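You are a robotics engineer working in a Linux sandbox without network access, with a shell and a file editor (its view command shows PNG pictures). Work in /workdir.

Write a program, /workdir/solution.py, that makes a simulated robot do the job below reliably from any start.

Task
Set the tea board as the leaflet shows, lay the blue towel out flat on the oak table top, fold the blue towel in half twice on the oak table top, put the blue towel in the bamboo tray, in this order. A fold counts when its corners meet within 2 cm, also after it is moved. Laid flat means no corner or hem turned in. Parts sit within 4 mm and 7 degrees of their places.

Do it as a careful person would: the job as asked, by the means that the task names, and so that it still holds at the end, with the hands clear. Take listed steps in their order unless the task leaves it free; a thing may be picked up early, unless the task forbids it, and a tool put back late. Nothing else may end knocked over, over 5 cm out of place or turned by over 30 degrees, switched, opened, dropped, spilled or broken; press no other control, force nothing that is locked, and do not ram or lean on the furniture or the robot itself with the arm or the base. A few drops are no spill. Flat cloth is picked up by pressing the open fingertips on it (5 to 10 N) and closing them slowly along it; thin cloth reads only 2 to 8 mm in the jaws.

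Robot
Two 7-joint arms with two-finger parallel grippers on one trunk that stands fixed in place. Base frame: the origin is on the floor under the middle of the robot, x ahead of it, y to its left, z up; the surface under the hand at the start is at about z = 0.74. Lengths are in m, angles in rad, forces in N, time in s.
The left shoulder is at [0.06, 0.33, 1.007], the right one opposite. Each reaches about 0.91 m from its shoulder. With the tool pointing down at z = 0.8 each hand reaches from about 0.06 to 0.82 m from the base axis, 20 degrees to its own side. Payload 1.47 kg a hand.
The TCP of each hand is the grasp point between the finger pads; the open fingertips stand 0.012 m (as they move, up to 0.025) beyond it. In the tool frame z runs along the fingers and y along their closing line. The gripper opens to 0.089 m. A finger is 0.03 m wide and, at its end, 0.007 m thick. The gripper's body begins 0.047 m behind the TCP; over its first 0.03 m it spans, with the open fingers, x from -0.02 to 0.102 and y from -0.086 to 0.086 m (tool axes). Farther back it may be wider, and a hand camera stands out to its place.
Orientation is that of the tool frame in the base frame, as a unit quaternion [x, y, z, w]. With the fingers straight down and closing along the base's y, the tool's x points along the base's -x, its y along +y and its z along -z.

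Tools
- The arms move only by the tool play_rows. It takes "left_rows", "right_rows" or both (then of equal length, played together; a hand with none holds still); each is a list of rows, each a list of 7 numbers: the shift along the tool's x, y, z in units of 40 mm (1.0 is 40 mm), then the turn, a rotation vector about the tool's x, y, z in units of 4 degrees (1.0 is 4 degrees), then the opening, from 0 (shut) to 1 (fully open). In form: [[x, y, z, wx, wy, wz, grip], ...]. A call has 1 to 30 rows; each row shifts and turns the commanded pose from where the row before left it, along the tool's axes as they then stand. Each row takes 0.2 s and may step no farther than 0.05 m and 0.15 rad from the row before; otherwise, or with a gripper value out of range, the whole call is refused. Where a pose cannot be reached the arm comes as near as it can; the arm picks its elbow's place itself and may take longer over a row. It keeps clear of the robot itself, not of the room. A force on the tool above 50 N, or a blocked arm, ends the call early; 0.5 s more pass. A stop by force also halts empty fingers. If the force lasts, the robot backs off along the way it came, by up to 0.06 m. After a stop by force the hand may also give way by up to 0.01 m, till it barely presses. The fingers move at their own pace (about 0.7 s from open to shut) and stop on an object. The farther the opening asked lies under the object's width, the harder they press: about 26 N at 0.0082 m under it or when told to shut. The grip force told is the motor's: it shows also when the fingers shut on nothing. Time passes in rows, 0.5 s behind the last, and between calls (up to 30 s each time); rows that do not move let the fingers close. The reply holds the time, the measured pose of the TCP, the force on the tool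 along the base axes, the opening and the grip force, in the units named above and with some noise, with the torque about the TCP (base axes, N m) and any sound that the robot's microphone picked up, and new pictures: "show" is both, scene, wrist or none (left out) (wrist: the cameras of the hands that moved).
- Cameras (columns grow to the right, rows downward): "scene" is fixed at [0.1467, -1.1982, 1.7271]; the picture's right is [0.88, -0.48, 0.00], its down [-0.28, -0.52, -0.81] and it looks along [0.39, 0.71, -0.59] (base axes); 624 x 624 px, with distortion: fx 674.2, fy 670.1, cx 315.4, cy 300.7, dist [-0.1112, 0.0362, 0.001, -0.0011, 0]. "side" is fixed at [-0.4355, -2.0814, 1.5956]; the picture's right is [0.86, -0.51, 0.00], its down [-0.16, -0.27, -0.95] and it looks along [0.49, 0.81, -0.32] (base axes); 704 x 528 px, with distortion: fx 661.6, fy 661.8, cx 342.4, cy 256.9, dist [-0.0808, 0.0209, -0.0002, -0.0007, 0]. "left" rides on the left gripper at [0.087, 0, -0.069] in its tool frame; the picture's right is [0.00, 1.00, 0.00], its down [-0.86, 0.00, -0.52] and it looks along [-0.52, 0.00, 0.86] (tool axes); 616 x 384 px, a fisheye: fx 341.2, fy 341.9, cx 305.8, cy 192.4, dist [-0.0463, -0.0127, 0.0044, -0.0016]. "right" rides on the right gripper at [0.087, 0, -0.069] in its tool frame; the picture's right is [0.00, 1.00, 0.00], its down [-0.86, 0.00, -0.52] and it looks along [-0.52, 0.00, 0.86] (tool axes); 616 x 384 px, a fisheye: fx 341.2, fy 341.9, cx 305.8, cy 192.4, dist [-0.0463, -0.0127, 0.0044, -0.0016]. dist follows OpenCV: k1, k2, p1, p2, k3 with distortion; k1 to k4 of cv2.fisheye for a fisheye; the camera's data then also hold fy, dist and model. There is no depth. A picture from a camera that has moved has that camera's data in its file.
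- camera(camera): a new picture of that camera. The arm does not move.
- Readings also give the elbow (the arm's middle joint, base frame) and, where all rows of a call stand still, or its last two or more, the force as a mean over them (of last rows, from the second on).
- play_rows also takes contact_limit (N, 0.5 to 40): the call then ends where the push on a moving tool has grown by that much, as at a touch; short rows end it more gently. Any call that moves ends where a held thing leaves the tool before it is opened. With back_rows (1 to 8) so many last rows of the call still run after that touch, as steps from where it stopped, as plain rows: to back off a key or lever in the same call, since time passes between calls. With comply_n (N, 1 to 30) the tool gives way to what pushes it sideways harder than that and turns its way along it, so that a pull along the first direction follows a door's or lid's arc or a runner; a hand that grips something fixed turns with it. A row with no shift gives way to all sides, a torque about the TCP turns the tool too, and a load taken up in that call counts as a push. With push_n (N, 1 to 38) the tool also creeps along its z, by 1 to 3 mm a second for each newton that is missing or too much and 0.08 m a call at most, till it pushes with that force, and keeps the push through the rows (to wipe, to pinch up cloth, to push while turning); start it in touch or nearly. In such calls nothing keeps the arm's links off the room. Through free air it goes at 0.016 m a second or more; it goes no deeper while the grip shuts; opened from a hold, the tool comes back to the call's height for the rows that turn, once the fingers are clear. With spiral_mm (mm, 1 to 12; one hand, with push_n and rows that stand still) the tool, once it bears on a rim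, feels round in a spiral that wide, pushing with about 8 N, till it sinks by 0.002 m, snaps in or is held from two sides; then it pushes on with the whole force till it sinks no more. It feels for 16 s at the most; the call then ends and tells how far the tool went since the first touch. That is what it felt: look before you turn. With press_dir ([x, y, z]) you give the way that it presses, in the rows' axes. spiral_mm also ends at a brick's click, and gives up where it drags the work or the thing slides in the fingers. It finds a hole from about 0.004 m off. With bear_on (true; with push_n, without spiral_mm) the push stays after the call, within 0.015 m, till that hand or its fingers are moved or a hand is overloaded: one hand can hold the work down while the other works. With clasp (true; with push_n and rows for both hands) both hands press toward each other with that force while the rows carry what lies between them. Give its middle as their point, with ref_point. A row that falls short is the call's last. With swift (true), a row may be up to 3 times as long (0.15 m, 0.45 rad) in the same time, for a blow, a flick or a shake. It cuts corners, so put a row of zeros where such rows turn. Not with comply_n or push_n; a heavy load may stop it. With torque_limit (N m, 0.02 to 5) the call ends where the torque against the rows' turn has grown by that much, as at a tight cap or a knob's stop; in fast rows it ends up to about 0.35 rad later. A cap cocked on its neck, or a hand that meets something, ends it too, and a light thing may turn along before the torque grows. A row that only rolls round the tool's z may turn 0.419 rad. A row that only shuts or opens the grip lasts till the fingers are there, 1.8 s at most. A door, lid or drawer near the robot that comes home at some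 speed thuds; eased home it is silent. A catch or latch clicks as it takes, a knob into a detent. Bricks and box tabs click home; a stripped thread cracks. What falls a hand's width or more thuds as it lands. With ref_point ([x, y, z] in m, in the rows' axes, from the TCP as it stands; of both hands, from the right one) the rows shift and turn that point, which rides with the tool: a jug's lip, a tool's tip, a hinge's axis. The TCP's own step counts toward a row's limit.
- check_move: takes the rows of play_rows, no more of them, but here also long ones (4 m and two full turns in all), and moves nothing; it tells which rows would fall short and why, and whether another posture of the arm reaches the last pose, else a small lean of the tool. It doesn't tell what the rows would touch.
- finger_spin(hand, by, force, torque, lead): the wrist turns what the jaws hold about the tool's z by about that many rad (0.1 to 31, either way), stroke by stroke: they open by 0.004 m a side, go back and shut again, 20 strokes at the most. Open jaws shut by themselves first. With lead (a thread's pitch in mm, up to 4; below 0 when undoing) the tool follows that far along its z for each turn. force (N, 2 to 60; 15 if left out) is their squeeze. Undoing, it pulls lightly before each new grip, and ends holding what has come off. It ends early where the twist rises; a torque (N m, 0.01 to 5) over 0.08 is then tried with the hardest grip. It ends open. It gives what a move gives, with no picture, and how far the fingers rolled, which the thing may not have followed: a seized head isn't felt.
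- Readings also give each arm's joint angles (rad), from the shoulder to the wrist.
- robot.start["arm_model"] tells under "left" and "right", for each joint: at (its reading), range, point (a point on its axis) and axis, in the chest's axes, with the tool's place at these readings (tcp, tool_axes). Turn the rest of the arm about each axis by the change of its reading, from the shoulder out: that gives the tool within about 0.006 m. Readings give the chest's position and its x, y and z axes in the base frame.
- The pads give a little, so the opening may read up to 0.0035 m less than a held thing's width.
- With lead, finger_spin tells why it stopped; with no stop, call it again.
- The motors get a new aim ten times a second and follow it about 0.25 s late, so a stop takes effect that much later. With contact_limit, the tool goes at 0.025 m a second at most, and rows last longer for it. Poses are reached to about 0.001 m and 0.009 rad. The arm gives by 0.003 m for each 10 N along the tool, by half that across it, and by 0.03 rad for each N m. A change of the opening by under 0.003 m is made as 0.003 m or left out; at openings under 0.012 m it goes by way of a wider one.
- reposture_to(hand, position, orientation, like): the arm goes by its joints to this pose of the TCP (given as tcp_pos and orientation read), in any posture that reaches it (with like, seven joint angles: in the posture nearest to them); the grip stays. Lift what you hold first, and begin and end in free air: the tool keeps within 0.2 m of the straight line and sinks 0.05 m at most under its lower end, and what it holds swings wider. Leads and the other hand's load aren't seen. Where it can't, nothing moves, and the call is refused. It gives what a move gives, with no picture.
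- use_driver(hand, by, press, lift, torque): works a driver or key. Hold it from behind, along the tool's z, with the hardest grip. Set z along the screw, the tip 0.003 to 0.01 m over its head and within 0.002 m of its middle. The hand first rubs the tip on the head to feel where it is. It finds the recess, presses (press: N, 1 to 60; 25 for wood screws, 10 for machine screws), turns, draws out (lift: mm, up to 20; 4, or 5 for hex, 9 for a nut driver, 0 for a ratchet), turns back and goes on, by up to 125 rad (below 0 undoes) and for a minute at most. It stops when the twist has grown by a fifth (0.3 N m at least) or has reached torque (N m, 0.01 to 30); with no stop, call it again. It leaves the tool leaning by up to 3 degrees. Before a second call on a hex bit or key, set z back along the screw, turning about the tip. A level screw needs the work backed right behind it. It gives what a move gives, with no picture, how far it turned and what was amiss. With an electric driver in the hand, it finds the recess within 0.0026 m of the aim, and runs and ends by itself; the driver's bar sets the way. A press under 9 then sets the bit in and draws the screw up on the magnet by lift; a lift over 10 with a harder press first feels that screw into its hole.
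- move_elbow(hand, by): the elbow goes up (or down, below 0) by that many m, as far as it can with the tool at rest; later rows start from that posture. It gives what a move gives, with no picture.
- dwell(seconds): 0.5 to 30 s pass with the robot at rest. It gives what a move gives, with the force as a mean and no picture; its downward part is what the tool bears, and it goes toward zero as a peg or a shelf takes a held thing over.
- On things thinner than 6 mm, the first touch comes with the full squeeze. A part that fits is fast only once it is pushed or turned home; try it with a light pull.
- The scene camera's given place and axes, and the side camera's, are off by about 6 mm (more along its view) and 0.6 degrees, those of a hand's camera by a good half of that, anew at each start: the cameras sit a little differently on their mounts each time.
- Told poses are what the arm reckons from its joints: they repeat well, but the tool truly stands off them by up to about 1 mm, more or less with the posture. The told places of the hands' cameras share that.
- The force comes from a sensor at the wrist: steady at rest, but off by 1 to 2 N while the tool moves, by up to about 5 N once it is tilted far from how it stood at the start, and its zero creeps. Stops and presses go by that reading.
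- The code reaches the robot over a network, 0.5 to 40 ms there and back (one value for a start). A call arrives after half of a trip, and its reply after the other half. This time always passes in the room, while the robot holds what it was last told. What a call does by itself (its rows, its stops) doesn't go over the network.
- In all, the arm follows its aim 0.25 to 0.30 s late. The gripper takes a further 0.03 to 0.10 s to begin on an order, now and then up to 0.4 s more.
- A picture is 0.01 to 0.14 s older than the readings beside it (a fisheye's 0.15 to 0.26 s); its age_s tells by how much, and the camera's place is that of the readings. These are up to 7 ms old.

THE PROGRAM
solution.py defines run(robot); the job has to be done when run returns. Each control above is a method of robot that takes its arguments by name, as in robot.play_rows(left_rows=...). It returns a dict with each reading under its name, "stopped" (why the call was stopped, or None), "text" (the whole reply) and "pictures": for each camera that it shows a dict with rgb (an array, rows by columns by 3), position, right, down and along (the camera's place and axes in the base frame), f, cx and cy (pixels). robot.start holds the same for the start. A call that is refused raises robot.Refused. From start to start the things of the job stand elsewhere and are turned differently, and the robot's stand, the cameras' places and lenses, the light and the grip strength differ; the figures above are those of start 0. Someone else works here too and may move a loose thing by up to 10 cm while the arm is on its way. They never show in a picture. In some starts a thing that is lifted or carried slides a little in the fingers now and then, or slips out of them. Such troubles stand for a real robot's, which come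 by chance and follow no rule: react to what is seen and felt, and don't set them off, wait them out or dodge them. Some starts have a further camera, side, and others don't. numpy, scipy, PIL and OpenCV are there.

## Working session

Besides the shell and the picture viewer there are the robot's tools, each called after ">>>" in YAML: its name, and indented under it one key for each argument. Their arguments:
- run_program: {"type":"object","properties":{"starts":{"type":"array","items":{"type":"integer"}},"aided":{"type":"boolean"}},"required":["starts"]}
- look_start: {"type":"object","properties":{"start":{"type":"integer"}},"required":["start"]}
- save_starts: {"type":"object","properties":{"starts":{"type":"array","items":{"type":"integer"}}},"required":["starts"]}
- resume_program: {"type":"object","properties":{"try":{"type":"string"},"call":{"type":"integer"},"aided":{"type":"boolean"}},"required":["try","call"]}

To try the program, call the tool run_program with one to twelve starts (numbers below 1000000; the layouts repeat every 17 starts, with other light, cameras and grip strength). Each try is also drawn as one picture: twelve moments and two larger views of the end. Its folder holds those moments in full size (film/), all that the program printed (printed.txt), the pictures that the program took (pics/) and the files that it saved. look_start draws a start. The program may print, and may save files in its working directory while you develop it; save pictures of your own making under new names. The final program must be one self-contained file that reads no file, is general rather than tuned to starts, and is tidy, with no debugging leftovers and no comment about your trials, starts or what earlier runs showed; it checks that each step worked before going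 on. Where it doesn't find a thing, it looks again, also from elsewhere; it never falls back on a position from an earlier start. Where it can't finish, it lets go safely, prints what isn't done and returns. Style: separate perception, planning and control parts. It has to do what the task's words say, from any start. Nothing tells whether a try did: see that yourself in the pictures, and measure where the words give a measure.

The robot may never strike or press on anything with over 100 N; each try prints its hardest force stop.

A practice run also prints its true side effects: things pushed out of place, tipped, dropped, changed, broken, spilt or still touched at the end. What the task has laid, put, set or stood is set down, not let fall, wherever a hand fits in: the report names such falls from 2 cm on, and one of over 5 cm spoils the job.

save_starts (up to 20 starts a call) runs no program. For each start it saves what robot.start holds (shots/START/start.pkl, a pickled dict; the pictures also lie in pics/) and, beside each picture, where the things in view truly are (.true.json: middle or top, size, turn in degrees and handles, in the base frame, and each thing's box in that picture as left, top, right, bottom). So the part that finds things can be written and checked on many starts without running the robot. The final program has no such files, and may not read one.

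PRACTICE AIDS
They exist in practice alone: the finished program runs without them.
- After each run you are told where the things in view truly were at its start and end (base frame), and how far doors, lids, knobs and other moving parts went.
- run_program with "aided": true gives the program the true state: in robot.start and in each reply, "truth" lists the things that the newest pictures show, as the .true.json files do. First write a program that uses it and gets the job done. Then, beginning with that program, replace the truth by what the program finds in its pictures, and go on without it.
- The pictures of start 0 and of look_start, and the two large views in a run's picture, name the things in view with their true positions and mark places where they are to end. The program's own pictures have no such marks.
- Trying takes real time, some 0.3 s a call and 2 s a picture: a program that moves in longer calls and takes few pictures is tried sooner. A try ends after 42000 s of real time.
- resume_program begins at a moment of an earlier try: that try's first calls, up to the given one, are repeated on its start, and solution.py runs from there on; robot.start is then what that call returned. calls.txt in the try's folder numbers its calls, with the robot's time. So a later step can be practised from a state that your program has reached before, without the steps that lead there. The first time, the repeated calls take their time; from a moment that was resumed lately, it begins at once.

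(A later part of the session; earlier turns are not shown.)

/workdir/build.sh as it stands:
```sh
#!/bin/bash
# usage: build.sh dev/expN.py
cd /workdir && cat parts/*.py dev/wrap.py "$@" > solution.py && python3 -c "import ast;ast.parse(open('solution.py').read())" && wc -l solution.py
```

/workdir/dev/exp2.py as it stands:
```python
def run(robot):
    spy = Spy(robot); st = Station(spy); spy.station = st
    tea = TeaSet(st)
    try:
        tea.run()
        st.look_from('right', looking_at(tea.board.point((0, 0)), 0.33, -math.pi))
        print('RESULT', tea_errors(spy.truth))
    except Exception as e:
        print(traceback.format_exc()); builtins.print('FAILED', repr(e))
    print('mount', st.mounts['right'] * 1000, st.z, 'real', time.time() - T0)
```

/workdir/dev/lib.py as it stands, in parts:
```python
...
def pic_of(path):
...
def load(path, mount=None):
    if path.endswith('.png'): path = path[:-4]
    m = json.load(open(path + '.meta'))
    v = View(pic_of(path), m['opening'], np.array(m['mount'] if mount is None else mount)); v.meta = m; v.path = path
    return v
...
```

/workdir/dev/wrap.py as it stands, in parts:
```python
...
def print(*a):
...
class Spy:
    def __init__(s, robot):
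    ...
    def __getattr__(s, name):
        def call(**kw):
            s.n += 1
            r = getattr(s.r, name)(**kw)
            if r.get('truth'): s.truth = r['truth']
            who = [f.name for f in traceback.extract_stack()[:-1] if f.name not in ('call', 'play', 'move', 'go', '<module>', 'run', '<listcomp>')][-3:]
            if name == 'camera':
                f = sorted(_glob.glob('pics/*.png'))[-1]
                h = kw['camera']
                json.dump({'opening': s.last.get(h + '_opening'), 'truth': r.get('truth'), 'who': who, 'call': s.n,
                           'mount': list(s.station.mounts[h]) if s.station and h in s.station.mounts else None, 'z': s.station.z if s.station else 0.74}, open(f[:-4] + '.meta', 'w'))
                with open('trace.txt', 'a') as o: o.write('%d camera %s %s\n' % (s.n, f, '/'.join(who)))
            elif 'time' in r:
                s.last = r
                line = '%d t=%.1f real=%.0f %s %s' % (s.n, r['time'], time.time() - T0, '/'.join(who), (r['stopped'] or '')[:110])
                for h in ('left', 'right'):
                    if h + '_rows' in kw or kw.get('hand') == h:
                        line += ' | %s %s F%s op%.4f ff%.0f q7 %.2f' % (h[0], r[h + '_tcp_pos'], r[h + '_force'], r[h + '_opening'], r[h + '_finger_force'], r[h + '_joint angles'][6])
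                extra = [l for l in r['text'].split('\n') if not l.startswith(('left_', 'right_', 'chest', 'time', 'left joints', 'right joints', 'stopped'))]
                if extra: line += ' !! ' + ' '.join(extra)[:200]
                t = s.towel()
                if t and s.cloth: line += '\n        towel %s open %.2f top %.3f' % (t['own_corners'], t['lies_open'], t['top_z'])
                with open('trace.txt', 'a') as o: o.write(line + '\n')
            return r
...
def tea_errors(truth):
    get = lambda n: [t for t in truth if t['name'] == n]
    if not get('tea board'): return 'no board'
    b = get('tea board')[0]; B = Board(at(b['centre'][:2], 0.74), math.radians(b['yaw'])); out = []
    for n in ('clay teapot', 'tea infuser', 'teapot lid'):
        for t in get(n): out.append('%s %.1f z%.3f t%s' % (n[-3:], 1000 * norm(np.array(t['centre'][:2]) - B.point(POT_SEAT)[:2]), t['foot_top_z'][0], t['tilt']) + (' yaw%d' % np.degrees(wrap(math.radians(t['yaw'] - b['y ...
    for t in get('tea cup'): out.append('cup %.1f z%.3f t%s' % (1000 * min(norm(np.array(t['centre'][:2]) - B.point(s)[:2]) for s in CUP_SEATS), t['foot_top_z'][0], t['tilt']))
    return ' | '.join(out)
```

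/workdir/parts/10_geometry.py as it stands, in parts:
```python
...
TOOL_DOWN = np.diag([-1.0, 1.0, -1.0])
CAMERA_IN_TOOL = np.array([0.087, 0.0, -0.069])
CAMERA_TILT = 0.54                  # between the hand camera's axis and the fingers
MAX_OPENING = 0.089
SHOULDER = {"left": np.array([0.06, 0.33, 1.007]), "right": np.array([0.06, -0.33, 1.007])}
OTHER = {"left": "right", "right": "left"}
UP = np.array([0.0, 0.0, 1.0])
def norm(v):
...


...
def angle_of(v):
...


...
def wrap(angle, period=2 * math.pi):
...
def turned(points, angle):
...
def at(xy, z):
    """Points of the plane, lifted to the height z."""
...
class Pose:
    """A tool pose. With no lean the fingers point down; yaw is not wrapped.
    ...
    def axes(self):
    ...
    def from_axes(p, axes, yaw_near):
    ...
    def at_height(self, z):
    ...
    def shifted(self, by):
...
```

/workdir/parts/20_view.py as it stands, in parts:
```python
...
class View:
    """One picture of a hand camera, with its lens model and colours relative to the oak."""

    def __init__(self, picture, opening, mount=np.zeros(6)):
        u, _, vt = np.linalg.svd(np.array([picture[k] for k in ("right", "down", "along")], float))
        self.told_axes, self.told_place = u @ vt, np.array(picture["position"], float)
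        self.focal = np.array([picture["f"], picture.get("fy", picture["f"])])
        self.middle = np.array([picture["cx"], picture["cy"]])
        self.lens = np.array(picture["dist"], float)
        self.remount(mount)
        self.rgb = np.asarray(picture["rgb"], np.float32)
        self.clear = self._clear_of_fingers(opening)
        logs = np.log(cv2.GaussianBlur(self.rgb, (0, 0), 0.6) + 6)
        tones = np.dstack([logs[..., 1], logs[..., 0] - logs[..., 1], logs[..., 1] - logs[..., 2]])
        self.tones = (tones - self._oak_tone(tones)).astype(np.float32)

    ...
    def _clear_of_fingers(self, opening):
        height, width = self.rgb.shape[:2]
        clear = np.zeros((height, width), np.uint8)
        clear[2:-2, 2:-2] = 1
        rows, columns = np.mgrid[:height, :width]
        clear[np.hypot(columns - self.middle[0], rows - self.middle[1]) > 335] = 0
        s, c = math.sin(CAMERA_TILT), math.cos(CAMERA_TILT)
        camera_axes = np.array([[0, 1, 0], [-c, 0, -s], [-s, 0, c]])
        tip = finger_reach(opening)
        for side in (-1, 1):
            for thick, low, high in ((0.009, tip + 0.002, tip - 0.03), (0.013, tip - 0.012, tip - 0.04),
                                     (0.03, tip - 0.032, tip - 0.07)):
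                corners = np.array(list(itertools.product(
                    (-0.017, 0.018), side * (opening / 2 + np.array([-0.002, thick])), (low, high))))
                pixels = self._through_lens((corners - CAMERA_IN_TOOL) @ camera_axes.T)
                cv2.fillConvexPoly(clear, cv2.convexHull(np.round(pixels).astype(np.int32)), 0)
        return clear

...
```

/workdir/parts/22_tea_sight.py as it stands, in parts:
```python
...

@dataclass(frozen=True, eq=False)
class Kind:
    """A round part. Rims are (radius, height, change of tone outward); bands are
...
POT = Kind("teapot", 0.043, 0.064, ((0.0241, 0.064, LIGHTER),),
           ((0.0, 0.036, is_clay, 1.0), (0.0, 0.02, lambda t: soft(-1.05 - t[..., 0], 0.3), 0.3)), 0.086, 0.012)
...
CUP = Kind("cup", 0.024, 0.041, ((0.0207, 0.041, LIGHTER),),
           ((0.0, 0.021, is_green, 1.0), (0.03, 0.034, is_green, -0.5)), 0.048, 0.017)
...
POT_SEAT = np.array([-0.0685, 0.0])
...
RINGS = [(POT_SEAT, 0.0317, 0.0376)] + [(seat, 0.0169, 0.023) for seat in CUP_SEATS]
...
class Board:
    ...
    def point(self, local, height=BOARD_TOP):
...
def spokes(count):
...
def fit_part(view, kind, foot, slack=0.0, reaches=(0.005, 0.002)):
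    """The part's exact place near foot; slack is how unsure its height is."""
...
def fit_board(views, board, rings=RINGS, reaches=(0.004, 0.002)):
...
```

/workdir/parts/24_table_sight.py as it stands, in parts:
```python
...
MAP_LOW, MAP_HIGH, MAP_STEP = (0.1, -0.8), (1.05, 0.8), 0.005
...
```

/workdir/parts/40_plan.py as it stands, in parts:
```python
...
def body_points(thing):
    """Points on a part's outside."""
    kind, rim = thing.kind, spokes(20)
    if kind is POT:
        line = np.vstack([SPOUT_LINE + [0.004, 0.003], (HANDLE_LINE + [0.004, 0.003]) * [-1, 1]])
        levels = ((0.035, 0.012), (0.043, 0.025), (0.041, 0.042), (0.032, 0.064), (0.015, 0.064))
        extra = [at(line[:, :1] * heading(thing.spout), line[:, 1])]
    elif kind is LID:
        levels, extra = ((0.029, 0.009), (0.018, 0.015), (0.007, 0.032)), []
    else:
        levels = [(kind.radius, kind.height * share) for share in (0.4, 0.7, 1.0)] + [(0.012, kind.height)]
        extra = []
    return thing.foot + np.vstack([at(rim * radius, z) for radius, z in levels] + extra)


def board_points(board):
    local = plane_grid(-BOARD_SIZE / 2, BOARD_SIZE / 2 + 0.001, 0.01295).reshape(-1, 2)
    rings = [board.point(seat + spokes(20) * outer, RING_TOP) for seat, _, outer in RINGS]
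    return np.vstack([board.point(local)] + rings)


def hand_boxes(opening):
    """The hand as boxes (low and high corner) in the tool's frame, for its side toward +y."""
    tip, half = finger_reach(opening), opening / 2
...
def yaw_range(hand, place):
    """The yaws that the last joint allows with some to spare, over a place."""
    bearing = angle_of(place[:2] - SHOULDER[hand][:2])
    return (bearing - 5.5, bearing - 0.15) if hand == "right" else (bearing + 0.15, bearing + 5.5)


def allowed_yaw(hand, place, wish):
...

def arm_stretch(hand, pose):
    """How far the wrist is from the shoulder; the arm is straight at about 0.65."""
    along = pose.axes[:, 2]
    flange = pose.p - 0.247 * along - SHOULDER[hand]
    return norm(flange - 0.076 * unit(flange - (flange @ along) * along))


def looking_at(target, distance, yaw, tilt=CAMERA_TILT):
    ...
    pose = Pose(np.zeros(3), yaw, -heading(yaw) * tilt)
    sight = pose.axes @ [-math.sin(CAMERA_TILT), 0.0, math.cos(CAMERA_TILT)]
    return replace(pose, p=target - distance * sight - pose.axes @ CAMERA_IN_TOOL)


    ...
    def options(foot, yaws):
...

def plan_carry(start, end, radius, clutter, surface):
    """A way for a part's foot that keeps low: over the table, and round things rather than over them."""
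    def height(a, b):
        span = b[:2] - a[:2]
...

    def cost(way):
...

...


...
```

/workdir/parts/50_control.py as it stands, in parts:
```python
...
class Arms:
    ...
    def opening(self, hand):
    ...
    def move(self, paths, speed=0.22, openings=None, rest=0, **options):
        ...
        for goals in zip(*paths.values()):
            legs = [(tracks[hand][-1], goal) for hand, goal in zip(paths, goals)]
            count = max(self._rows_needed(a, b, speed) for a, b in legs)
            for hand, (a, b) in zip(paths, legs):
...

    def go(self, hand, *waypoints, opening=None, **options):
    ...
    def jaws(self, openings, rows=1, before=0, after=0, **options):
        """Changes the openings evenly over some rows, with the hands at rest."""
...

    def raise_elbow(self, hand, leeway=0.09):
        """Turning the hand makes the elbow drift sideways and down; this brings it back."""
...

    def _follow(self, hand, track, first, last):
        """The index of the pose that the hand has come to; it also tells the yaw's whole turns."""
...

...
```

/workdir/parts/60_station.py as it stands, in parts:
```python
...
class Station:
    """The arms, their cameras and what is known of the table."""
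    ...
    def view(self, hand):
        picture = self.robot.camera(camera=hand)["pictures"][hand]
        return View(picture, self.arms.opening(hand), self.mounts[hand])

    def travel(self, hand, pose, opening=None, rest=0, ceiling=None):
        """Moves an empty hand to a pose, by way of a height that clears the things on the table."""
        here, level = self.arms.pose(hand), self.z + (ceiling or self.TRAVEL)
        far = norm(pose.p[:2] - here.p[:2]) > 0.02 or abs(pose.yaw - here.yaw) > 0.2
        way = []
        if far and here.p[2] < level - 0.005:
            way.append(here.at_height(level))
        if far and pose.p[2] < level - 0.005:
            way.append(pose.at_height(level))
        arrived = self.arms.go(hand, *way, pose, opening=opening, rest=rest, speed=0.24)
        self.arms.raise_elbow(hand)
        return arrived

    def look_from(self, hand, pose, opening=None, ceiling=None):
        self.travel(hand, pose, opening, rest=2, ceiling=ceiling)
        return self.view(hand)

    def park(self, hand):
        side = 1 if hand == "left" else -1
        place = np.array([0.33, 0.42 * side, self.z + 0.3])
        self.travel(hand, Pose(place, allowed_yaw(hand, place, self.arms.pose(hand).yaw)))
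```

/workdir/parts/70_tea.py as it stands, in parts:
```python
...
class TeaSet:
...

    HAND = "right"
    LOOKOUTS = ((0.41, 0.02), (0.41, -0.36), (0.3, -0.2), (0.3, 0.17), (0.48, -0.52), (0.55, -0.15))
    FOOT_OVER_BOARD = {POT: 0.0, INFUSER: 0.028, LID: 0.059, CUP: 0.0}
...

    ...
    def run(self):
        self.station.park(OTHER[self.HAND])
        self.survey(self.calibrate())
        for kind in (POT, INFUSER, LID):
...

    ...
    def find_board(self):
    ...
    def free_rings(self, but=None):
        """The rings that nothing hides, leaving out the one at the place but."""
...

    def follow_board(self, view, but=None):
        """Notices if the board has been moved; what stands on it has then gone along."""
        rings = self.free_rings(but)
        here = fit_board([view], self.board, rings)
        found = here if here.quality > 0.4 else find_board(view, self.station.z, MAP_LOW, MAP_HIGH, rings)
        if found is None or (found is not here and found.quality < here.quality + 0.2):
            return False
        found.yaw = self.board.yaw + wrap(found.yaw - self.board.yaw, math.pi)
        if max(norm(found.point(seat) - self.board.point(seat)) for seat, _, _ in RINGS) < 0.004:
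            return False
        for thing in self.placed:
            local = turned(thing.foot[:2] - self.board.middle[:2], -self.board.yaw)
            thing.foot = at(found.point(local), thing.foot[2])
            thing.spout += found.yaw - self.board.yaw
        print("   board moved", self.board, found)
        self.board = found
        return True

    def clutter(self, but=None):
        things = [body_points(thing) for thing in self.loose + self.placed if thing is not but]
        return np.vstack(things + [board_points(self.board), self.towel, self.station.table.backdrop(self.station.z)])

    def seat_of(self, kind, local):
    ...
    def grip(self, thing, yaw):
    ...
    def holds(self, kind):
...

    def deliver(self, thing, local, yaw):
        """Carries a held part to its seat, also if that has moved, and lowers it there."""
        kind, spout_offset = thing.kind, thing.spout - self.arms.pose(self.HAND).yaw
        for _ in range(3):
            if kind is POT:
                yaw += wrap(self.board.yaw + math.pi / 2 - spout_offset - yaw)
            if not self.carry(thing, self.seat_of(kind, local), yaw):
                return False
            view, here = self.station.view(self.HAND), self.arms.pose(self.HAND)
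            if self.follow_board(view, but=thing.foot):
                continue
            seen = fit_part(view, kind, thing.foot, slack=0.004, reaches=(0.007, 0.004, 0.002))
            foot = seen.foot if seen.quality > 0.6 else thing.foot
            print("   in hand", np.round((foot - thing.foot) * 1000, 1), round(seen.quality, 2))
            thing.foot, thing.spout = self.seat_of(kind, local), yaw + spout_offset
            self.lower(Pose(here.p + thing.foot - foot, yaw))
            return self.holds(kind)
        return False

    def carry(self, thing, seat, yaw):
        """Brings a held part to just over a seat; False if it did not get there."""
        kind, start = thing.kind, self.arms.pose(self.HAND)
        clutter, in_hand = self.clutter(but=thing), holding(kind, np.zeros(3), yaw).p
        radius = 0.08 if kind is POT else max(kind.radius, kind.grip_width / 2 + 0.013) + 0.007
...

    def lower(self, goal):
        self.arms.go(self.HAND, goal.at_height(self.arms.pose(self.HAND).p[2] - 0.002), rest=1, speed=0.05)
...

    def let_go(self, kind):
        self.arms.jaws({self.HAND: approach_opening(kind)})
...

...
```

```bash
cd /workdir && python3 - <<'EOF'
p='parts/10_geometry.py'; s=open(p).read()
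s=s.replace("""CAMERA_IN_TOOL = np.array([0.087, 0.0, -0.069])
CAMERA_TILT = 0.54                  # between the hand camera's axis and the fingers
""","""CAMERA_IN_TOOL = np.array([0.087, 0.0, -0.069])
CAMERA_TILT = 0.543                 # between the hand camera's axis and the fingers
CAMERA_AXES = np.array([[0.0, 1.0, 0.0], [-math.cos(CAMERA_TILT), 0.0, -math.sin(CAMERA_TILT)],
                        [-math.sin(CAMERA_TILT), 0.0, math.cos(CAMERA_TILT)]])      # right, down, along
""")
open(p,'w').write(s)
p='parts/20_view.py'; s=open(p).read()
s=s.replace("""    def __init__(self, picture, opening, mount=np.zeros(6)):
        u, _, vt = np.linalg.svd(np.array([picture[k] for k in ("right", "down", "along")], float))
        self.told_axes, self.told_place = u @ vt, np.array(picture["position"], float)
""","""    def __init__(self, picture, pose, opening, mount):
        self.told_axes, self.told_place = CAMERA_AXES @ pose.axes.T, pose.p + pose.axes @ CAMERA_IN_TOOL
""")
s=s.replace("""        s, c = math.sin(CAMERA_TILT), math.cos(CAMERA_TILT)
        camera_axes = np.array([[0, 1, 0], [-c, 0, -s], [-s, 0, c]])
""","").replace("@ camera_axes.T","@ CAMERA_AXES.T")
open(p,'w').write(s)
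p='parts/40_plan.py'; s=open(p).read()
s=s.replace("""    sight = pose.axes @ [-math.sin(CAMERA_TILT), 0.0, math.cos(CAMERA_TILT)]
    return replace(pose, p=target - distance * sight - pose.axes @ CAMERA_IN_TOOL)""","""    return replace(pose, p=target - pose.axes @ (distance * CAMERA_AXES[2] + CAMERA_IN_TOOL))""")
a=s.index("    if kind is POT:\n        halves"); b=s.index("def plan_carry")
s=s[:a]+'''    if kind is POT:
        askew = np.radians([0, -12, 12, -24, 24, -36, 36])
        yaws = (np.arange(-3, 4)[:, None] * math.pi + askew).ravel()
        pairs = [(a, b) for a in options(thing.foot, wrap(thing.spout) + yaws) for b in options(seat, wrap(spout) + yaws)
                 if abs(wrap((b[0] - a[0]) - (spout - thing.spout))) < 0.01]
    else:
        yaws = np.radians(np.arange(-400, 401, 10))
        pairs = itertools.product(options(thing.foot, yaws), options(seat, yaws))

    def merit(pair):
        (take, room), (put, room_after) = pair
        askew = abs(wrap(take - thing.spout, math.pi)) if kind is POT else 0.0
        return (2000 * min(room, room_after) + 500 * (room + room_after) - 20 * askew
                - abs(put - take) - 0.7 * abs(take - yaw_now))

    (take, _), (put, _) = max(pairs, key=merit)
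    return take, put


'''+s[b:]
s=s.replace("return (bearing - 5.5, bearing - 0.15) if hand == \"right\" else (bearing + 0.15, bearing + 5.5)","return (bearing - 6.0, bearing - 0.2) if hand == \"right\" else (bearing + 0.2, bearing + 6.0)")
s=s.replace('''def arm_stretch(''','''def easy_posture(hand, pose):
    """Rough joint angles for a pose, with the elbow up and no joint near its end."""
    bearing = angle_of(pose.p[:2] - SHOULDER[hand][:2])
    stretch = arm_stretch(hand, pose)
    return [bearing, 3.6 * stretch - 1.5, 0.0, 3.6 - 3.7 * stretch, 0.0, 1.2,
            float(np.clip(wrap(bearing - pose.yaw + math.pi), -2.9, 2.9))]


def arm_stretch(''')
open(p,'w').write(s)
p='parts/22_tea_sight.py'; s=open(p).read()
s=s.replace("@dataclass\nclass Thing","@dataclass(eq=False)\nclass Thing")
open(p,'w').write(s)
p='parts/50_control.py'; s=open(p).read()
s=s.replace('''    def _follow(self''','''    def wound_up(self, hand):
        return max(abs(angle) for angle in self.reading[hand + "_joint angles"][0:5:2]) > 2.2

    def reposture(self, hand, pose):
        """Goes to a pose in free air by the joints, into an easy posture."""
        try:
            self.reading = self.robot.reposture_to(
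                hand=hand, position=pose.p.tolist(), orientation=Rotation.from_matrix(pose.axes).as_quat().tolist(),
                like=easy_posture(hand, pose))
        except self.robot.Refused:
            return False
        self.yaw[hand] = pose.yaw
        return True

    def _follow(self''')
s=s.replace("leeway=0.09","leeway=0.13")
open(p,'w').write(s)
p='parts/60_station.py'; s=open(p).read()
s=s.replace("View(picture, self.arms.opening(hand)","View(picture, self.arms.pose(hand), self.arms.opening(hand)")
open(p,'w').write(s)
p='dev/wrap.py'; s=open(p).read()
s=s.replace("{'opening': s.last.get(h + '_opening'),","{'opening': s.last.get(h + '_opening'), 'tcp': s.last.get(h + '_tcp_pos'), 'quat': s.last.get(h + '_orientation'),")
s=s.replace("ff%.0f q7 %.2f'","ff%.0f q %s'").replace("r[h + '_joint angles'][6])","' '.join('%.1f' % q for q in r[h + '_joint angles']))")
s=s.replace("if extra:","if extra and name != 'move_elbow':")
open(p,'w').write(s)
p='dev/lib.py'; s=open(p).read()
s=s.replace("""    v = View(pic_of(path), m['opening'],""","""    pic = pic_of(path)
    if m.get('tcp'): pose = Pose.from_axes(m['tcp'], Rotation.from_quat(m['quat']).as_matrix(), 0)
    else:
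        R = Rotation.from_matrix(np.array([pic[k] for k in ('right', 'down', 'along')]).T @ CAMERA_AXES).as_matrix()
        pose = Pose.from_axes(np.array(pic['position']) - R @ CAMERA_IN_TOOL, R, 0)
    v = View(pic, pose, m['opening'],""")
open(p,'w').write(s)
EOF
cat > dev/exp3.py <<'EOF'
def run(robot):
    spy = Spy(robot); st = Station(spy); arms = st.arms; h = 'right'
    arms.yaw[h] = -3.0; arms.grip[h] = 0.074 / MAX_OPENING
    p = arms.pose(h); print(p)
    b = [t for t in spy.truth if t['name'] == 'tea board'][0]
    seat = Board(at(b['centre'][:2], 0.74), math.radians(b['yaw'])).point(POT_SEAT)
    def pot():
        t = [t for t in spy.camera(camera=h)['truth'] if t['name'] in ('clay teapot', 'tea board')]
        return [(x['centre'], x['tilt']) for x in t]
    print(seat, pot())
    R = lambda: (arms.pose(h).p, arms.reading[h + '_force'], arms.reading[h + '_moment'], arms.reading['time'], (arms.reading['stopped'] or '')[:200])
    for mode, off in (('plain', (0, 0)), ('plain', (0, 1.5)), ('spiral', (0, 2.5)), ('spiral', (3, 0)), ('spiral', (0, 0)), ('comply', (0, -2.5)), ('comply', (-3, 0))):
        over = Pose(at(seat[:2] + np.array(off) / 1000, p.p[2] - 0.003), p.yaw)
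        arms.go(h, arms.pose(h).at_height(over.p[2]), over, rest=1, speed=0.05)
        if mode == 'comply':
            arms.go(h, over.shifted(-0.013 * UP), speed=0.01, comply_n=1, contact_limit=8)
        else:
            arms.go(h, over.shifted(-0.015 * UP), speed=0.02, contact_limit=4)
        print(mode, off, R())
        if mode == 'spiral':
            arms.jaws({h: 0.074}, rows=2, push_n=8, spiral_mm=4); print('    ->', R())
        print('    ', pot())
    arms.go(h, arms.pose(h).at_height(0.8), speed=0.05)
    for hand, place, yaw in (('left', (0.33, 0.42, 1.04), 0.6), ('left', (0.5, 0.2, 1.0), 1.6), ('left', (0.6, 0.3, 1.0), 4.0)):
        q = Pose(np.array(place), yaw); print(arms.reposture(hand, q), np.round(easy_posture(hand, q), 2), arms.reading[hand + '_joint angles'], arms.reading['time'], arms.reading[hand + '_elbow'])
EOF
./build.sh dev/exp3.py
```

```text
1166 solution.py
```

>>> resume_program:
  try: "008_start9"
  call: 26
  aided: true

```text
start 9: the program ran to its end; ended at 124 s after 29 calls; force stops 1, the hardest at 50 N; side effects: tea pot is still touched; picture: runs/009_start9/film.png
truly, at the start (base frame, m): tea board middle [0.527, -0.21, 0.748], turned 91.0 degrees; clay teapot middle [0.302, -0.382, 0.772], turned -122.0 degrees; tea infuser middle [0.276, -0.227, 0.759], turned -69.0 degrees; teapot lid middle [0.371, -0.246, 0.756], turned 93.0 degrees; tea cup middle [0.48, 0.006, 0.76], turned 49.0 degrees; tea cup middle [0.397, -0.083, 0.76], turned -171.0 degrees; tea cup middle [0.316, 0.069, 0.76], turned -101.0 degrees; tea cup middle [0.318, -0.096, 0.76], turned 136.0 degrees; blue towel middle [0.421, 0.157, 0.758], its own corners [[0.467, 0.205, 0.741], [0.452, 0.084, 0.741], [0.404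, 0.15, 0.781], [0.41, 0.29, 0.741]], 28% lying open; oak table top top [0.565, 0.06, 0.74], turned -90.0 degrees; cloth tray top [0.38, 0.41, 0.745], turned -90.0 degrees; bamboo tray middle [0.38, 0.41, 0.751], turned -90.0 degrees; tea set leaflet middle [0.743, -0.18, 0.873], turned -93.0 degrees
truly, at the end (base frame, m): tea board middle [0.53, -0.211, 0.748], turned 87.0 degrees; clay teapot middle [0.522, -0.279, 0.814], turned 92.0 degrees; tea infuser middle [0.276, -0.227, 0.759], turned -69.0 degrees; teapot lid middle [0.371, -0.246, 0.756], turned 93.0 degrees; tea cup middle [0.48, 0.006, 0.76], turned 49.0 degrees; tea cup middle [0.397, -0.083, 0.76], turned -171.0 degrees; tea cup middle [0.316, 0.069, 0.76], turned -101.0 degrees; tea cup middle [0.318, -0.096, 0.76], turned 136.0 degrees; blue towel middle [0.421, 0.157, 0.758], its own corners [[0.467, 0.205, 0.741], [0.452, 0.084, 0.741], [0.404, 0.15, 0.781], [0.41, 0.29, 0.741]], 28% lying open; oak table top top [0.565, 0.06, 0.74], turned -90.0 degrees; cloth tray top [0.38, 0.41, 0.745], turned -90.0 degrees; tea set leaflet middle [0.743, -0.18, 0.873], turned -93.0 degrees; bamboo tray middle [0.38, 0.41, 0.751], turned -90.0 degrees
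```

```bash
cd /workdir && cut -c1-330 runs/009_start9/log.txt; grep '!!' runs/009_start9/trace.txt | sed 's/.*!!//' | cut -c1-250
```

```text
Pose(p=array([ 0.5282, -0.2761,  0.7905]), yaw=-3.127592882249737, lean=array([-0.002, -0.   ]))
[ 0.5282 -0.2785  0.752 ] [([0.527, -0.21, 0.748], 0), ([0.526, -0.276, 0.797], 0)]
plain (0, 0) (array([ 0.5283, -0.2788,  0.7801]), [-0.1, 0.1, -1.3], [-0.01, -0.02, 0.0], 52.3, "stopped in row 4 (right hand): the force on the tool changed by as much as was asked; the commanded pose now lies on the row's line, as far along as the tool got")
     [([0.527, -0.21, 0.748], 0), ([0.527, -0.279, 0.787], 3)]
plain (0, 1.5) (array([ 0.5291, -0.2766,  0.7795]), [0.0, -0.9, 0.2], [0.04, 0.02, 0.01], 54.9, "stopped in row 4 (right hand): the force on the tool changed by as much as was asked; the commanded pose now lies on the row's line, as far along as the tool got")
     [([0.527, -0.21, 0.748], 0), ([0.527, -0.277, 0.786], 0)]
spiral (0, 2.5) (array([ 0.5282, -0.2762,  0.7796]), [-0.1, -0.3, -1.5], [-0.02, 0.0, 0.0], 57.5, "stopped in row 4 (right hand): the force on the tool changed by as much as was asked; the commanded pose now lies on the row's line, as far along as the tool got")
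    -> (array([ 0.5335, -0.2784,  0.7695]), [-1.0, 3.4, 6.4], [-0.12, 0.19, -0.01], 74.8, '')
     [([0.53, -0.209, 0.748], 0), ([0.53, -0.278, 0.784], 0)]
spiral (3, 0) (array([ 0.531 , -0.2783,  0.773 ]), [0.0, 0.2, -1.5], [-0.02, -0.01, 0.01], 77.5, '')
    -> (array([ 0.5327, -0.2774,  0.7694]), [0.3, 1.8, 6.2], [-0.18, 0.13, -0.03], 94.8, '')
     [([0.532, -0.21, 0.748], 0), ([0.529, -0.278, 0.784], 0)]
spiral (0, 0) (array([ 0.5288, -0.2784,  0.7733]), [0.7, 0.1, -1.4], [0.03, -0.04, 0.0], 97.3, '')
    -> (array([ 0.5287, -0.2789,  0.7693]), [-0.4, -0.4, -0.1], [0.01, -0.02, -0.01], 99.0, 'stopped in row 2 (right hand): the force on the tool passed its limit at 50 N (the readings are from after the stop); the commanded pose is now the measured one')
     [([0.53, -0.211, 0.748], 0), ([0.526, -0.279, 0.784], 0)]
comply (0, -2.5) (array([ 0.5283, -0.281 ,  0.7738]), [0.0, 0.0, -1.8], [0.0, -0.02, 0.0], 102.3, '')
     [([0.53, -0.211, 0.748], 0), ([0.525, -0.281, 0.789], 0)]
comply (-3, 0) (array([ 0.5251, -0.2788,  0.7745]), [0.1, 0.1, -1.8], [0.0, 0.01, 0.01], 105.5, '')
     [([0.53, -0.211, 0.748], 0), ([0.522, -0.279, 0.789], 0)]
True [ 0.32 -0.24  0.    2.31  0.    1.2   2.86] [-1.0, -0.791, 0.475, 2.403, 0.33, 1.471, 3.054] 114.8 [-0.0151, 0.1691, 1.246]
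True [-0.29  0.13  0.    1.93  0.    1.2   1.25] [-1.091, 0.916, 1.864, 1.937, -0.86, 1.569, -0.595] 119.6 [0.208, 0.505, 1.1969]
True [-0.06  0.38  0.    1.66  0.    1.2  -0.91] [0.864, 0.347, -0.955, 1.662, 0.297, 1.286, 0.712] 123.5 [0.176, 0.2599, 1.2721]
 the right tool went since the first touch: [0.005, -0.0018, -0.0072]
 the right tool went since the first touch: [0.0002, 0.0006, 0.0001]
 the right tool went since the first touch: [-0.0014, -0.0006, -0.0028] stops so far: 1, the hardest at 50 N
 stops so far: 1, the hardest at 50 N
 stops so far: 1, the hardest at 50 N
 stops so far: 1, the hardest at 50 N
 stops so far: 1, the hardest at 50 N
 stops so far: 1, the hardest at 50 N
 stops so far: 1, the hardest at 50 N
 stops so far: 1, the hardest at 50 N
 stops so far: 1, the hardest at 50 N
```

```bash
cd /workdir && python3 - <<'EOF'
p='parts/40_plan.py'; s=open(p).read()
a=s.index("def easy_posture"); b=s.index("def arm_stretch")
s=s[:a]+'''def easy_posture(hand, pose):
    """Rough joint angles for a pose, with the elbow up and no joint near its end."""
    bearing, stretch = angle_of(pose.p[:2] - SHOULDER[hand][:2]), arm_stretch(hand, pose)
    mirror = 1 if hand == "right" else -1
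    return [mirror * bearing, 3.6 * stretch - 1.5, 0.0, 3.6 - 3.7 * stretch, 0.0, 1.2,
            float(np.clip(mirror * (bearing - pose.yaw) - math.pi, -2.9, 2.9))]


'''+s[b:]
open(p,'w').write(s)

p='parts/60_station.py'; s=open(p).read()
a=s.index("    def travel("); b=s.index("    def look_from")
s=s[:a]+'''    def travel(self, hand, pose, opening=None, rest=0, ceiling=None):
        """Moves an empty hand to a pose, by way of a height that clears the things on the table."""
        for _ in range(2):
            here, level = self.arms.pose(hand), self.z + (ceiling or self.TRAVEL)
            far = norm(pose.p[:2] - here.p[:2]) > 0.02 or abs(pose.yaw - here.yaw) > 0.2
            way = [stop.at_height(level) for stop in (here, pose) if far and stop.p[2] < level - 0.005]
            if self.arms.go(hand, *way, pose, opening=opening, rest=rest, speed=0.24):
                self.arms.raise_elbow(hand)
                return True
            self.unwind(hand)
        return False

    def unwind(self, hand):
        """Draws an empty hand back into free air and gives its arm an easy posture there."""
        here, home = self.arms.pose(hand), self.home(hand)
        self.arms.go(hand, here.at_height(max(here.p[2], home.p[2])))
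        self.arms.go(hand, replace(self.arms.pose(hand), p=(here.p + home.p) / 2).at_height(home.p[2]))
        self.arms.reposture(hand, home)

    def home(self, hand):
        place = np.array([0.36, SHOULDER[hand][1], self.z + 0.3])
        return Pose(place, allowed_yaw(hand, place, self.arms.pose(hand).yaw))

'''+s[b:]
a=s.index("    def park(")
s=s[:a]+'''    def park(self, hand):
        self.travel(hand, self.home(hand))
        if self.arms.wound_up(hand):
            self.arms.reposture(hand, self.home(hand))

'''
open(p,'w').write(s)

p='parts/70_tea.py'; s=open(p).read()
s=s.replace("""        self.station.park(OTHER[self.HAND])
""","""        for hand in SHOULDER:
            self.arms.reposture(hand, self.station.home(hand))
""")
a=s.index("    def follow_board"); b=s.index("    def clutter")
s=s[:a]+'''    def follow_board(self, view, but=None):
        """Measures the board anew, and tells if it has been moved; what stands on it has gone along."""
        rings = self.free_rings(but)
        here = fit_board([view], self.board, rings)
        found = here if here.quality > 0.45 else find_board(view, self.station.z, MAP_LOW, MAP_HIGH, rings)
        if found is None or (found is not here and found.quality < here.quality + 0.2):
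            return False
        found.yaw = self.board.yaw + wrap(found.yaw - self.board.yaw, math.pi)
        shift = max(norm(found.point(seat) - self.board.point(seat)) for seat, _, _ in RINGS)
        print("   board", round(shift * 1000, 1), round(found.quality, 2))
        if norm(view.place - found.middle) > 0.3 and shift < 0.012:
            return False
        for thing in self.placed:
            local = turned(thing.foot[:2] - self.board.middle[:2], -self.board.yaw)
            thing.foot = at(found.point(local), thing.foot[2])
            thing.spout += found.yaw - self.board.yaw
        self.board = found
        return shift > 0.005

'''+s[b:]
a=s.index("    def deliver"); b=s.index("    def carry")
s=s[:a]+'''    def deliver(self, thing, local, yaw):
        """Carries a held part to its seat, also if that has moved, and lowers it there."""
        kind, start = thing.kind, self.arms.pose(self.HAND)
        spout_offset, in_hand = thing.spout - start.yaw, start.p[2] - thing.foot[2]
        for _ in range(3):
            if kind is POT:
                yaw += wrap(self.board.yaw + math.pi / 2 - spout_offset - yaw)
            if not self.carry(thing, self.seat_of(kind, local), yaw):
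                return False
            view, here = self.station.view(self.HAND), self.arms.pose(self.HAND)
            foot = here.p - in_hand * UP
            if self.follow_board(view, but=foot):
                continue
            seen = fit_part(view, kind, foot, slack=0.004, reaches=(0.007, 0.004, 0.002))
            print("   in hand", np.round((seen.foot - foot) * 1000, 1), round(seen.quality, 2))
            if kind is not POT and seen.quality > 0.7:
                foot = seen.foot
            thing.foot, thing.spout = self.seat_of(kind, local), yaw + spout_offset
            self.feel_into_seat(Pose(here.p + thing.foot - foot, yaw), kind in (POT, CUP))
            return self.holds(kind)
        return False

'''+s[b:]
a=s.index("    def lower("); b=s.index("    def let_go")
s=s[:a]+'''    def lower(self, goal, over=0.01):
        """Lowers the hand until its load touches; returns how far above the goal that was."""
        here = self.arms.pose(self.HAND)
        over = goal.at_height(max(here.p[2] - 0.002, goal.p[2] + over))
        self.arms.go(self.HAND, here.at_height(over.p[2]), over, rest=1, speed=0.05)
        self.arms.go(self.HAND, goal.shifted(-0.005 * UP), speed=0.015, contact_limit=3)
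        print("   lower: ended", np.round((self.arms.pose(self.HAND).p - goal.p) * 1000, 1))
        return self.arms.pose(self.HAND).p[2] - goal.p[2]

    def feel_into_seat(self, goal, has_ring):
        """Lowers a part; if it lands on the edge of its ring, tries a little to each side."""
        depths = [(self.lower(goal), goal)]
        for side in spokes(4) if has_ring else []:
            if depths[-1][0] < 0.0022:
                return
            beside = goal.shifted(at(0.0016 * side, 0.0))
            depths.append((self.lower(beside, 0.007), beside))
        _, best = min(depths, key=lambda depth: depth[0])
        if best is not depths[-1][1]:
            self.lower(best, 0.007)

'''+s[b:]
s=s.replace("(0.3, 0.17)","(0.33, 0.1)")
open(p,'w').write(s)
p='parts/50_control.py'; s=open(p).read()
s=s.replace("""            legs = [(tracks[hand][-1], goal) for hand, goal in zip(paths, goals)]
            count""","""            legs = [(tracks[hand][-1], goal) for hand, goal in zip(paths, goals)]
            count""")
open(p,'w').write(s)
EOF
./build.sh dev/exp2.py
```

```text
1182 solution.py
```

>>> run_program:
  starts: [4,8]
  aided: true

```text
start 4: the program ran to its end; ended at 251 s after 170 calls; force stops 0; side effects: none; picture: runs/010_start4/film.png
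truly, at the start (base frame, m): tea board middle [0.55, -0.218, 0.748], turned -85.0 degrees; clay teapot middle [0.38, -0.404, 0.772], turned -16.0 degrees; tea infuser middle [0.306, -0.269, 0.759], turned -91.0 degrees; teapot lid middle [0.391, -0.273, 0.756], turned -101.0 degrees; tea cup middle [0.283, -0.054, 0.76], turned -82.0 degrees; tea cup middle [0.386, -0.04, 0.76], turned 117.0 degrees; tea cup middle [0.307, -0.181, 0.76], turned -143.0 degrees; tea cup middle [0.391, -0.184, 0.76], turned -125.0 degrees; blue towel middle [0.441, 0.11, 0.759], its own corners [[0.48, 0.161, 0.741], [0.463, 0.041, 0.741], [0.437, 0.128, 0.787], [0.421, 0.226, 0.741]], 26% lying open; oak table top top [0.565, 0.01, 0.74], turned -90.0 degrees; cloth tray top [0.38, 0.36, 0.745], turned -90.0 degrees; bamboo tray middle [0.38, 0.36, 0.751], turned -90.0 degrees; tea set leaflet middle [0.776, -0.229, 0.873], turned -88.0 degrees
truly, at the end (base frame, m): tea board middle [0.55, -0.218, 0.748], turned -84.0 degrees; clay teapot middle [0.543, -0.15, 0.784], turned -85.0 degrees; tea infuser middle [0.541, -0.15, 0.799], turned -85.0 degrees; teapot lid middle [0.541, -0.15, 0.827], turned -101.0 degrees; tea cup middle [0.517, -0.243, 0.772], turned -106.0 degrees; tea cup middle [0.589, -0.236, 0.772], turned 111.0 degrees; tea cup middle [0.523, -0.311, 0.775], turned -143.0 degrees; tea cup middle [0.596, -0.303, 0.772], turned -124.0 degrees; blue towel middle [0.441, 0.11, 0.759], its own corners [[0.48, 0.161, 0.741], [0.463, 0.041, 0.741], [0.437, 0.128, 0.787], [0.421, 0.226, 0.741]], 26% lying open; oak table top top [0.565, 0.01, 0.74], turned -90.0 degrees; cloth tray top [0.38, 0.36, 0.745], turned -90.0 degrees; bamboo tray middle [0.38, 0.36, 0.751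], turned -90.0 degrees; tea set leaflet middle [0.776, -0.229, 0.873], turned -88.0 degrees

start 8: the program ran to its end; ended at 177 s after 115 calls; force stops 0; side effects: none; picture: runs/010_start8/film.png
truly, at the start (base frame, m): tea board middle [0.548, -0.4, 0.748], turned 90.0 degrees; clay teapot middle [0.337, -0.476, 0.772], turned -87.0 degrees; tea infuser middle [0.294, -0.276, 0.759], turned -92.0 degrees; teapot lid middle [0.437, -0.595, 0.756], turned 72.0 degrees; tea cup middle [0.452, -0.138, 0.76], turned -83.0 degrees; tea cup middle [0.377, -0.126, 0.76], turned -66.0 degrees; tea cup middle [0.299, -0.184, 0.76], turned 99.0 degrees; tea cup middle [0.402, -0.312, 0.76], turned 42.0 degrees; blue towel middle [0.433, 0.002, 0.76], its own corners [[0.466, 0.054, 0.746], [0.467, -0.063, 0.741], [0.454, -0.002, 0.799], [0.426, 0.123, 0.742]], 24% lying open; oak table top top [0.565, -0.09, 0.74], turned -90.0 degrees; cloth tray top [0.38, 0.26, 0.745], turned -90.0 degrees; bamboo tray middle [0.38, 0.26, 0.751], turned -90.0 degrees; tea set leaflet middle [0.748, -0.289, 0.873], turned -91.0 degrees
truly, at the end (base frame, m): tea board middle [0.548, -0.4, 0.748], turned 90.0 degrees; clay teapot middle [0.548, -0.467, 0.784], turned 89.0 degrees; tea infuser middle [0.549, -0.468, 0.799], turned -95.0 degrees; teapot lid middle [0.549, -0.468, 0.827], turned 72.0 degrees; tea cup middle [0.584, -0.313, 0.772], turned -73.0 degrees; tea cup middle [0.512, -0.378, 0.772], turned -65.0 degrees; tea cup middle [0.512, -0.312, 0.772], turned 98.0 degrees; tea cup middle [0.583, -0.378, 0.772], turned 42.0 degrees; blue towel middle [0.433, 0.002, 0.76], its own corners [[0.466, 0.054, 0.746], [0.467, -0.063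, 0.741], [0.454, -0.002, 0.799], [0.426, 0.123, 0.742]], 24% lying open; oak table top top [0.565, -0.09, 0.74], turned -90.0 degrees; cloth tray top [0.38, 0.26, 0.745], turned -90.0 degrees; tea set leaflet middle [0.748, -0.289, 0.873], turned -91.0 degrees; bamboo tray middle [0.38, 0.26, 0.751], turned -90.0 degrees
```

```bash
cd /workdir && cat > dev/logs.sh <<'EOF'
#!/bin/bash
for d in /workdir/runs/$1_start*; do echo "== ${d##*/}"; grep -v '^  File\|^Traceback\|^    ' $d/log.txt | cut -c1-${2:-170} | tr -s ' ' | tr '\n' ';'; echo; done
EOF
chmod +x dev/logs.sh; dev/logs.sh 010; grep -h '!!' runs/010_start*/trace.txt | cut -c1-330
```

```text
== 010_start4
 board 1.9 0.58; in hand [0. 0. 0.] 0.0; lower: ended [0.1 0. 0. ]; board 1.6 0.72; board 2.3 0.93; board 0.4 0.85; board 1.7 0.93; board 0.6 0.85; board 2.3 0.93; board 0.8 0.84; board 0.8 0.76; in hand [0. 0. 0.] 0.0; lower: ended [-0.3 0.2 0.2]; board 0.9 0.78; seated: teapot [-0.4 0.1 0. ] 0.77 dz 0.4; spout -0.41562570567369017; board 0.2 0.77; in hand [-1.1 0.2 1.6] 0.64; lower: ended [0.5 0.2 7.7]; board 0.3 0.8; seated: infuser [-0.3 -0.6 0. ] 0.94 dz 1.6; board 0.3 0.78; in hand [-5.4 -0.5 5.7] 0.5; lower: ended [ 0.3 0.6 -0.4]; board 0.2 0.81; seated: lid [-0.2 0.4 0. ] 0.48 dz 2.5; board 1.1 0.8; in hand [-3.9 0.8 4.5] 0.9; lower: ended [-0.3 0.2 8. ]; lower: ended [-0.3 0.6 8.3]; lower: ended [ 0.4 -0.6 7.4]; lower: ended [0.5 0.1 4. ]; lower: ended [-0.7 0.2 7. ]; lower: ended [ 0.1 -0.6 5.7]; board 1.4 0.74; seated: cup [-0.5 -1.1 0. ] 0.94 dz -0.1; board 1.5 0.48; in hand [-0.1 -3.8 -2. ] 0.91; lower: ended [ 0.2 -1. 0.6]; board 1.0 0.68; seated: cup [-0.2 1.2 0. ] 1.0 dz 0.5; board 0.5 0.67; in hand [2.2 2.8 4.9] 1.0; lower: ended [0. 0. 9.5]; lower: ended [-0.4 -0.1 9.6]; lower: ended [ 0.3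 -0.2 9.2]; lower: ended [1.1 0.6 9.5]; lower: ended [-0.7 0.9 9.4]; lower: ended [ 0.2 -2.2 9.3]; board 0.5 0.65; seated: cup [-1.1 -1.7 0. ] 0.58 dz 3.8; board 2.0 0.84; in hand [-1.6 -1.7 2.2] 0.81; lower: ended [-0.6 0.2 4.8]; lower: ended [ 0.3 -0.1 6.5]; lower: ended [ 0.4 -0.3 5.9]; lower: ended [-0.4 0.1 1.9]; board 1.2 0.7; seated: cup [-0.1 1.6 0. ] 0.81 dz 0.2;RESULT pot 0.2 z0.752 t0 yaw0 | ser 1.8 z0.780 t0 | lid 1.8 z0.811 t0 | cup 1.5 z0.752 t0 | cup 0.7 z0.752 t0 | cup 0.7 z0.749 t12 | cup 0.6 z0.752 t0;mount [-1.8144 -0.2874 -3.8546 -1.3685 -8.0792 -2.0417] 0.74 real 959.9590682983398;
== 010_start8
 board 1.7 1.0; board 0.8 0.6; in hand [0. 0. 0.] 0.0; lower: ended [0.4 0.7 0. ]; board 1.0 0.68; seated: teapot [-0.6 1. 0. ] 0.62 dz -0.3; spout -1.0900198555835163; board 0.4 0.69; in hand [0.4 0.3 1.2] 0.81; lower: ended [-0. 0.2 9.7]; board 0.7 0.72; seated: infuser [ 1.1 -0.4 0. ] 0.94 dz 2.0; board 0.7 0.71; in hand [2.7 0.3 3.4] 0.6; lower: ended [-0.6 -0.3 0.1]; board 0.7 0.77; seated: lid [-1. -0.5 0. ] 0.44 dz 5.2; board 2.7 0.65; in hand [0.2 0.5 0.7] 0.91; lower: ended [ 0.2 -0.2 0.4]; board 1.2 0.67; seated: cup [-0.8 -0.3 0. ] 0.98 dz -0.2; board 1.1 0.59; in hand [-0.4 0.1 0.4] 0.75; lower: ended [ 0.1 -0.1 0.6]; board 1.3 0.8; seated: cup [-0.7 -1. 0. ] 0.98 dz 0.2; board 0.6 0.48; in hand [ 1.1 -0.1 0.7] 0.93; lower: ended [ 0.7 -0.4 0.5]; board 0.5 0.54; seated: cup [ 0.2 -0.4 0. ] 0.92 dz 0.2; in hand [-0.8 1.4 0.1] 1.0; lower: ended [0.2 0.1 0. ]; board 0.8 0.58; seated: cup [ 0.4 -0. 0. ] 1.0 dz 0.4;RESULT pot 1.5 z0.752 t0 yaw0 | ser 1.1 z0.780 t0 | lid 1.1 z0.811 t0 | cup 2.0 z0.752 t0 | cup 0.6 z0.752 t0 | cup 1.1 z0.752 t0 | cup 1.5 z0.752 t0;mount [-0.6485 0.5541 -6.2811 3.9378 3.1973 -0.2005] 0.74 real 682.838681936264;
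```

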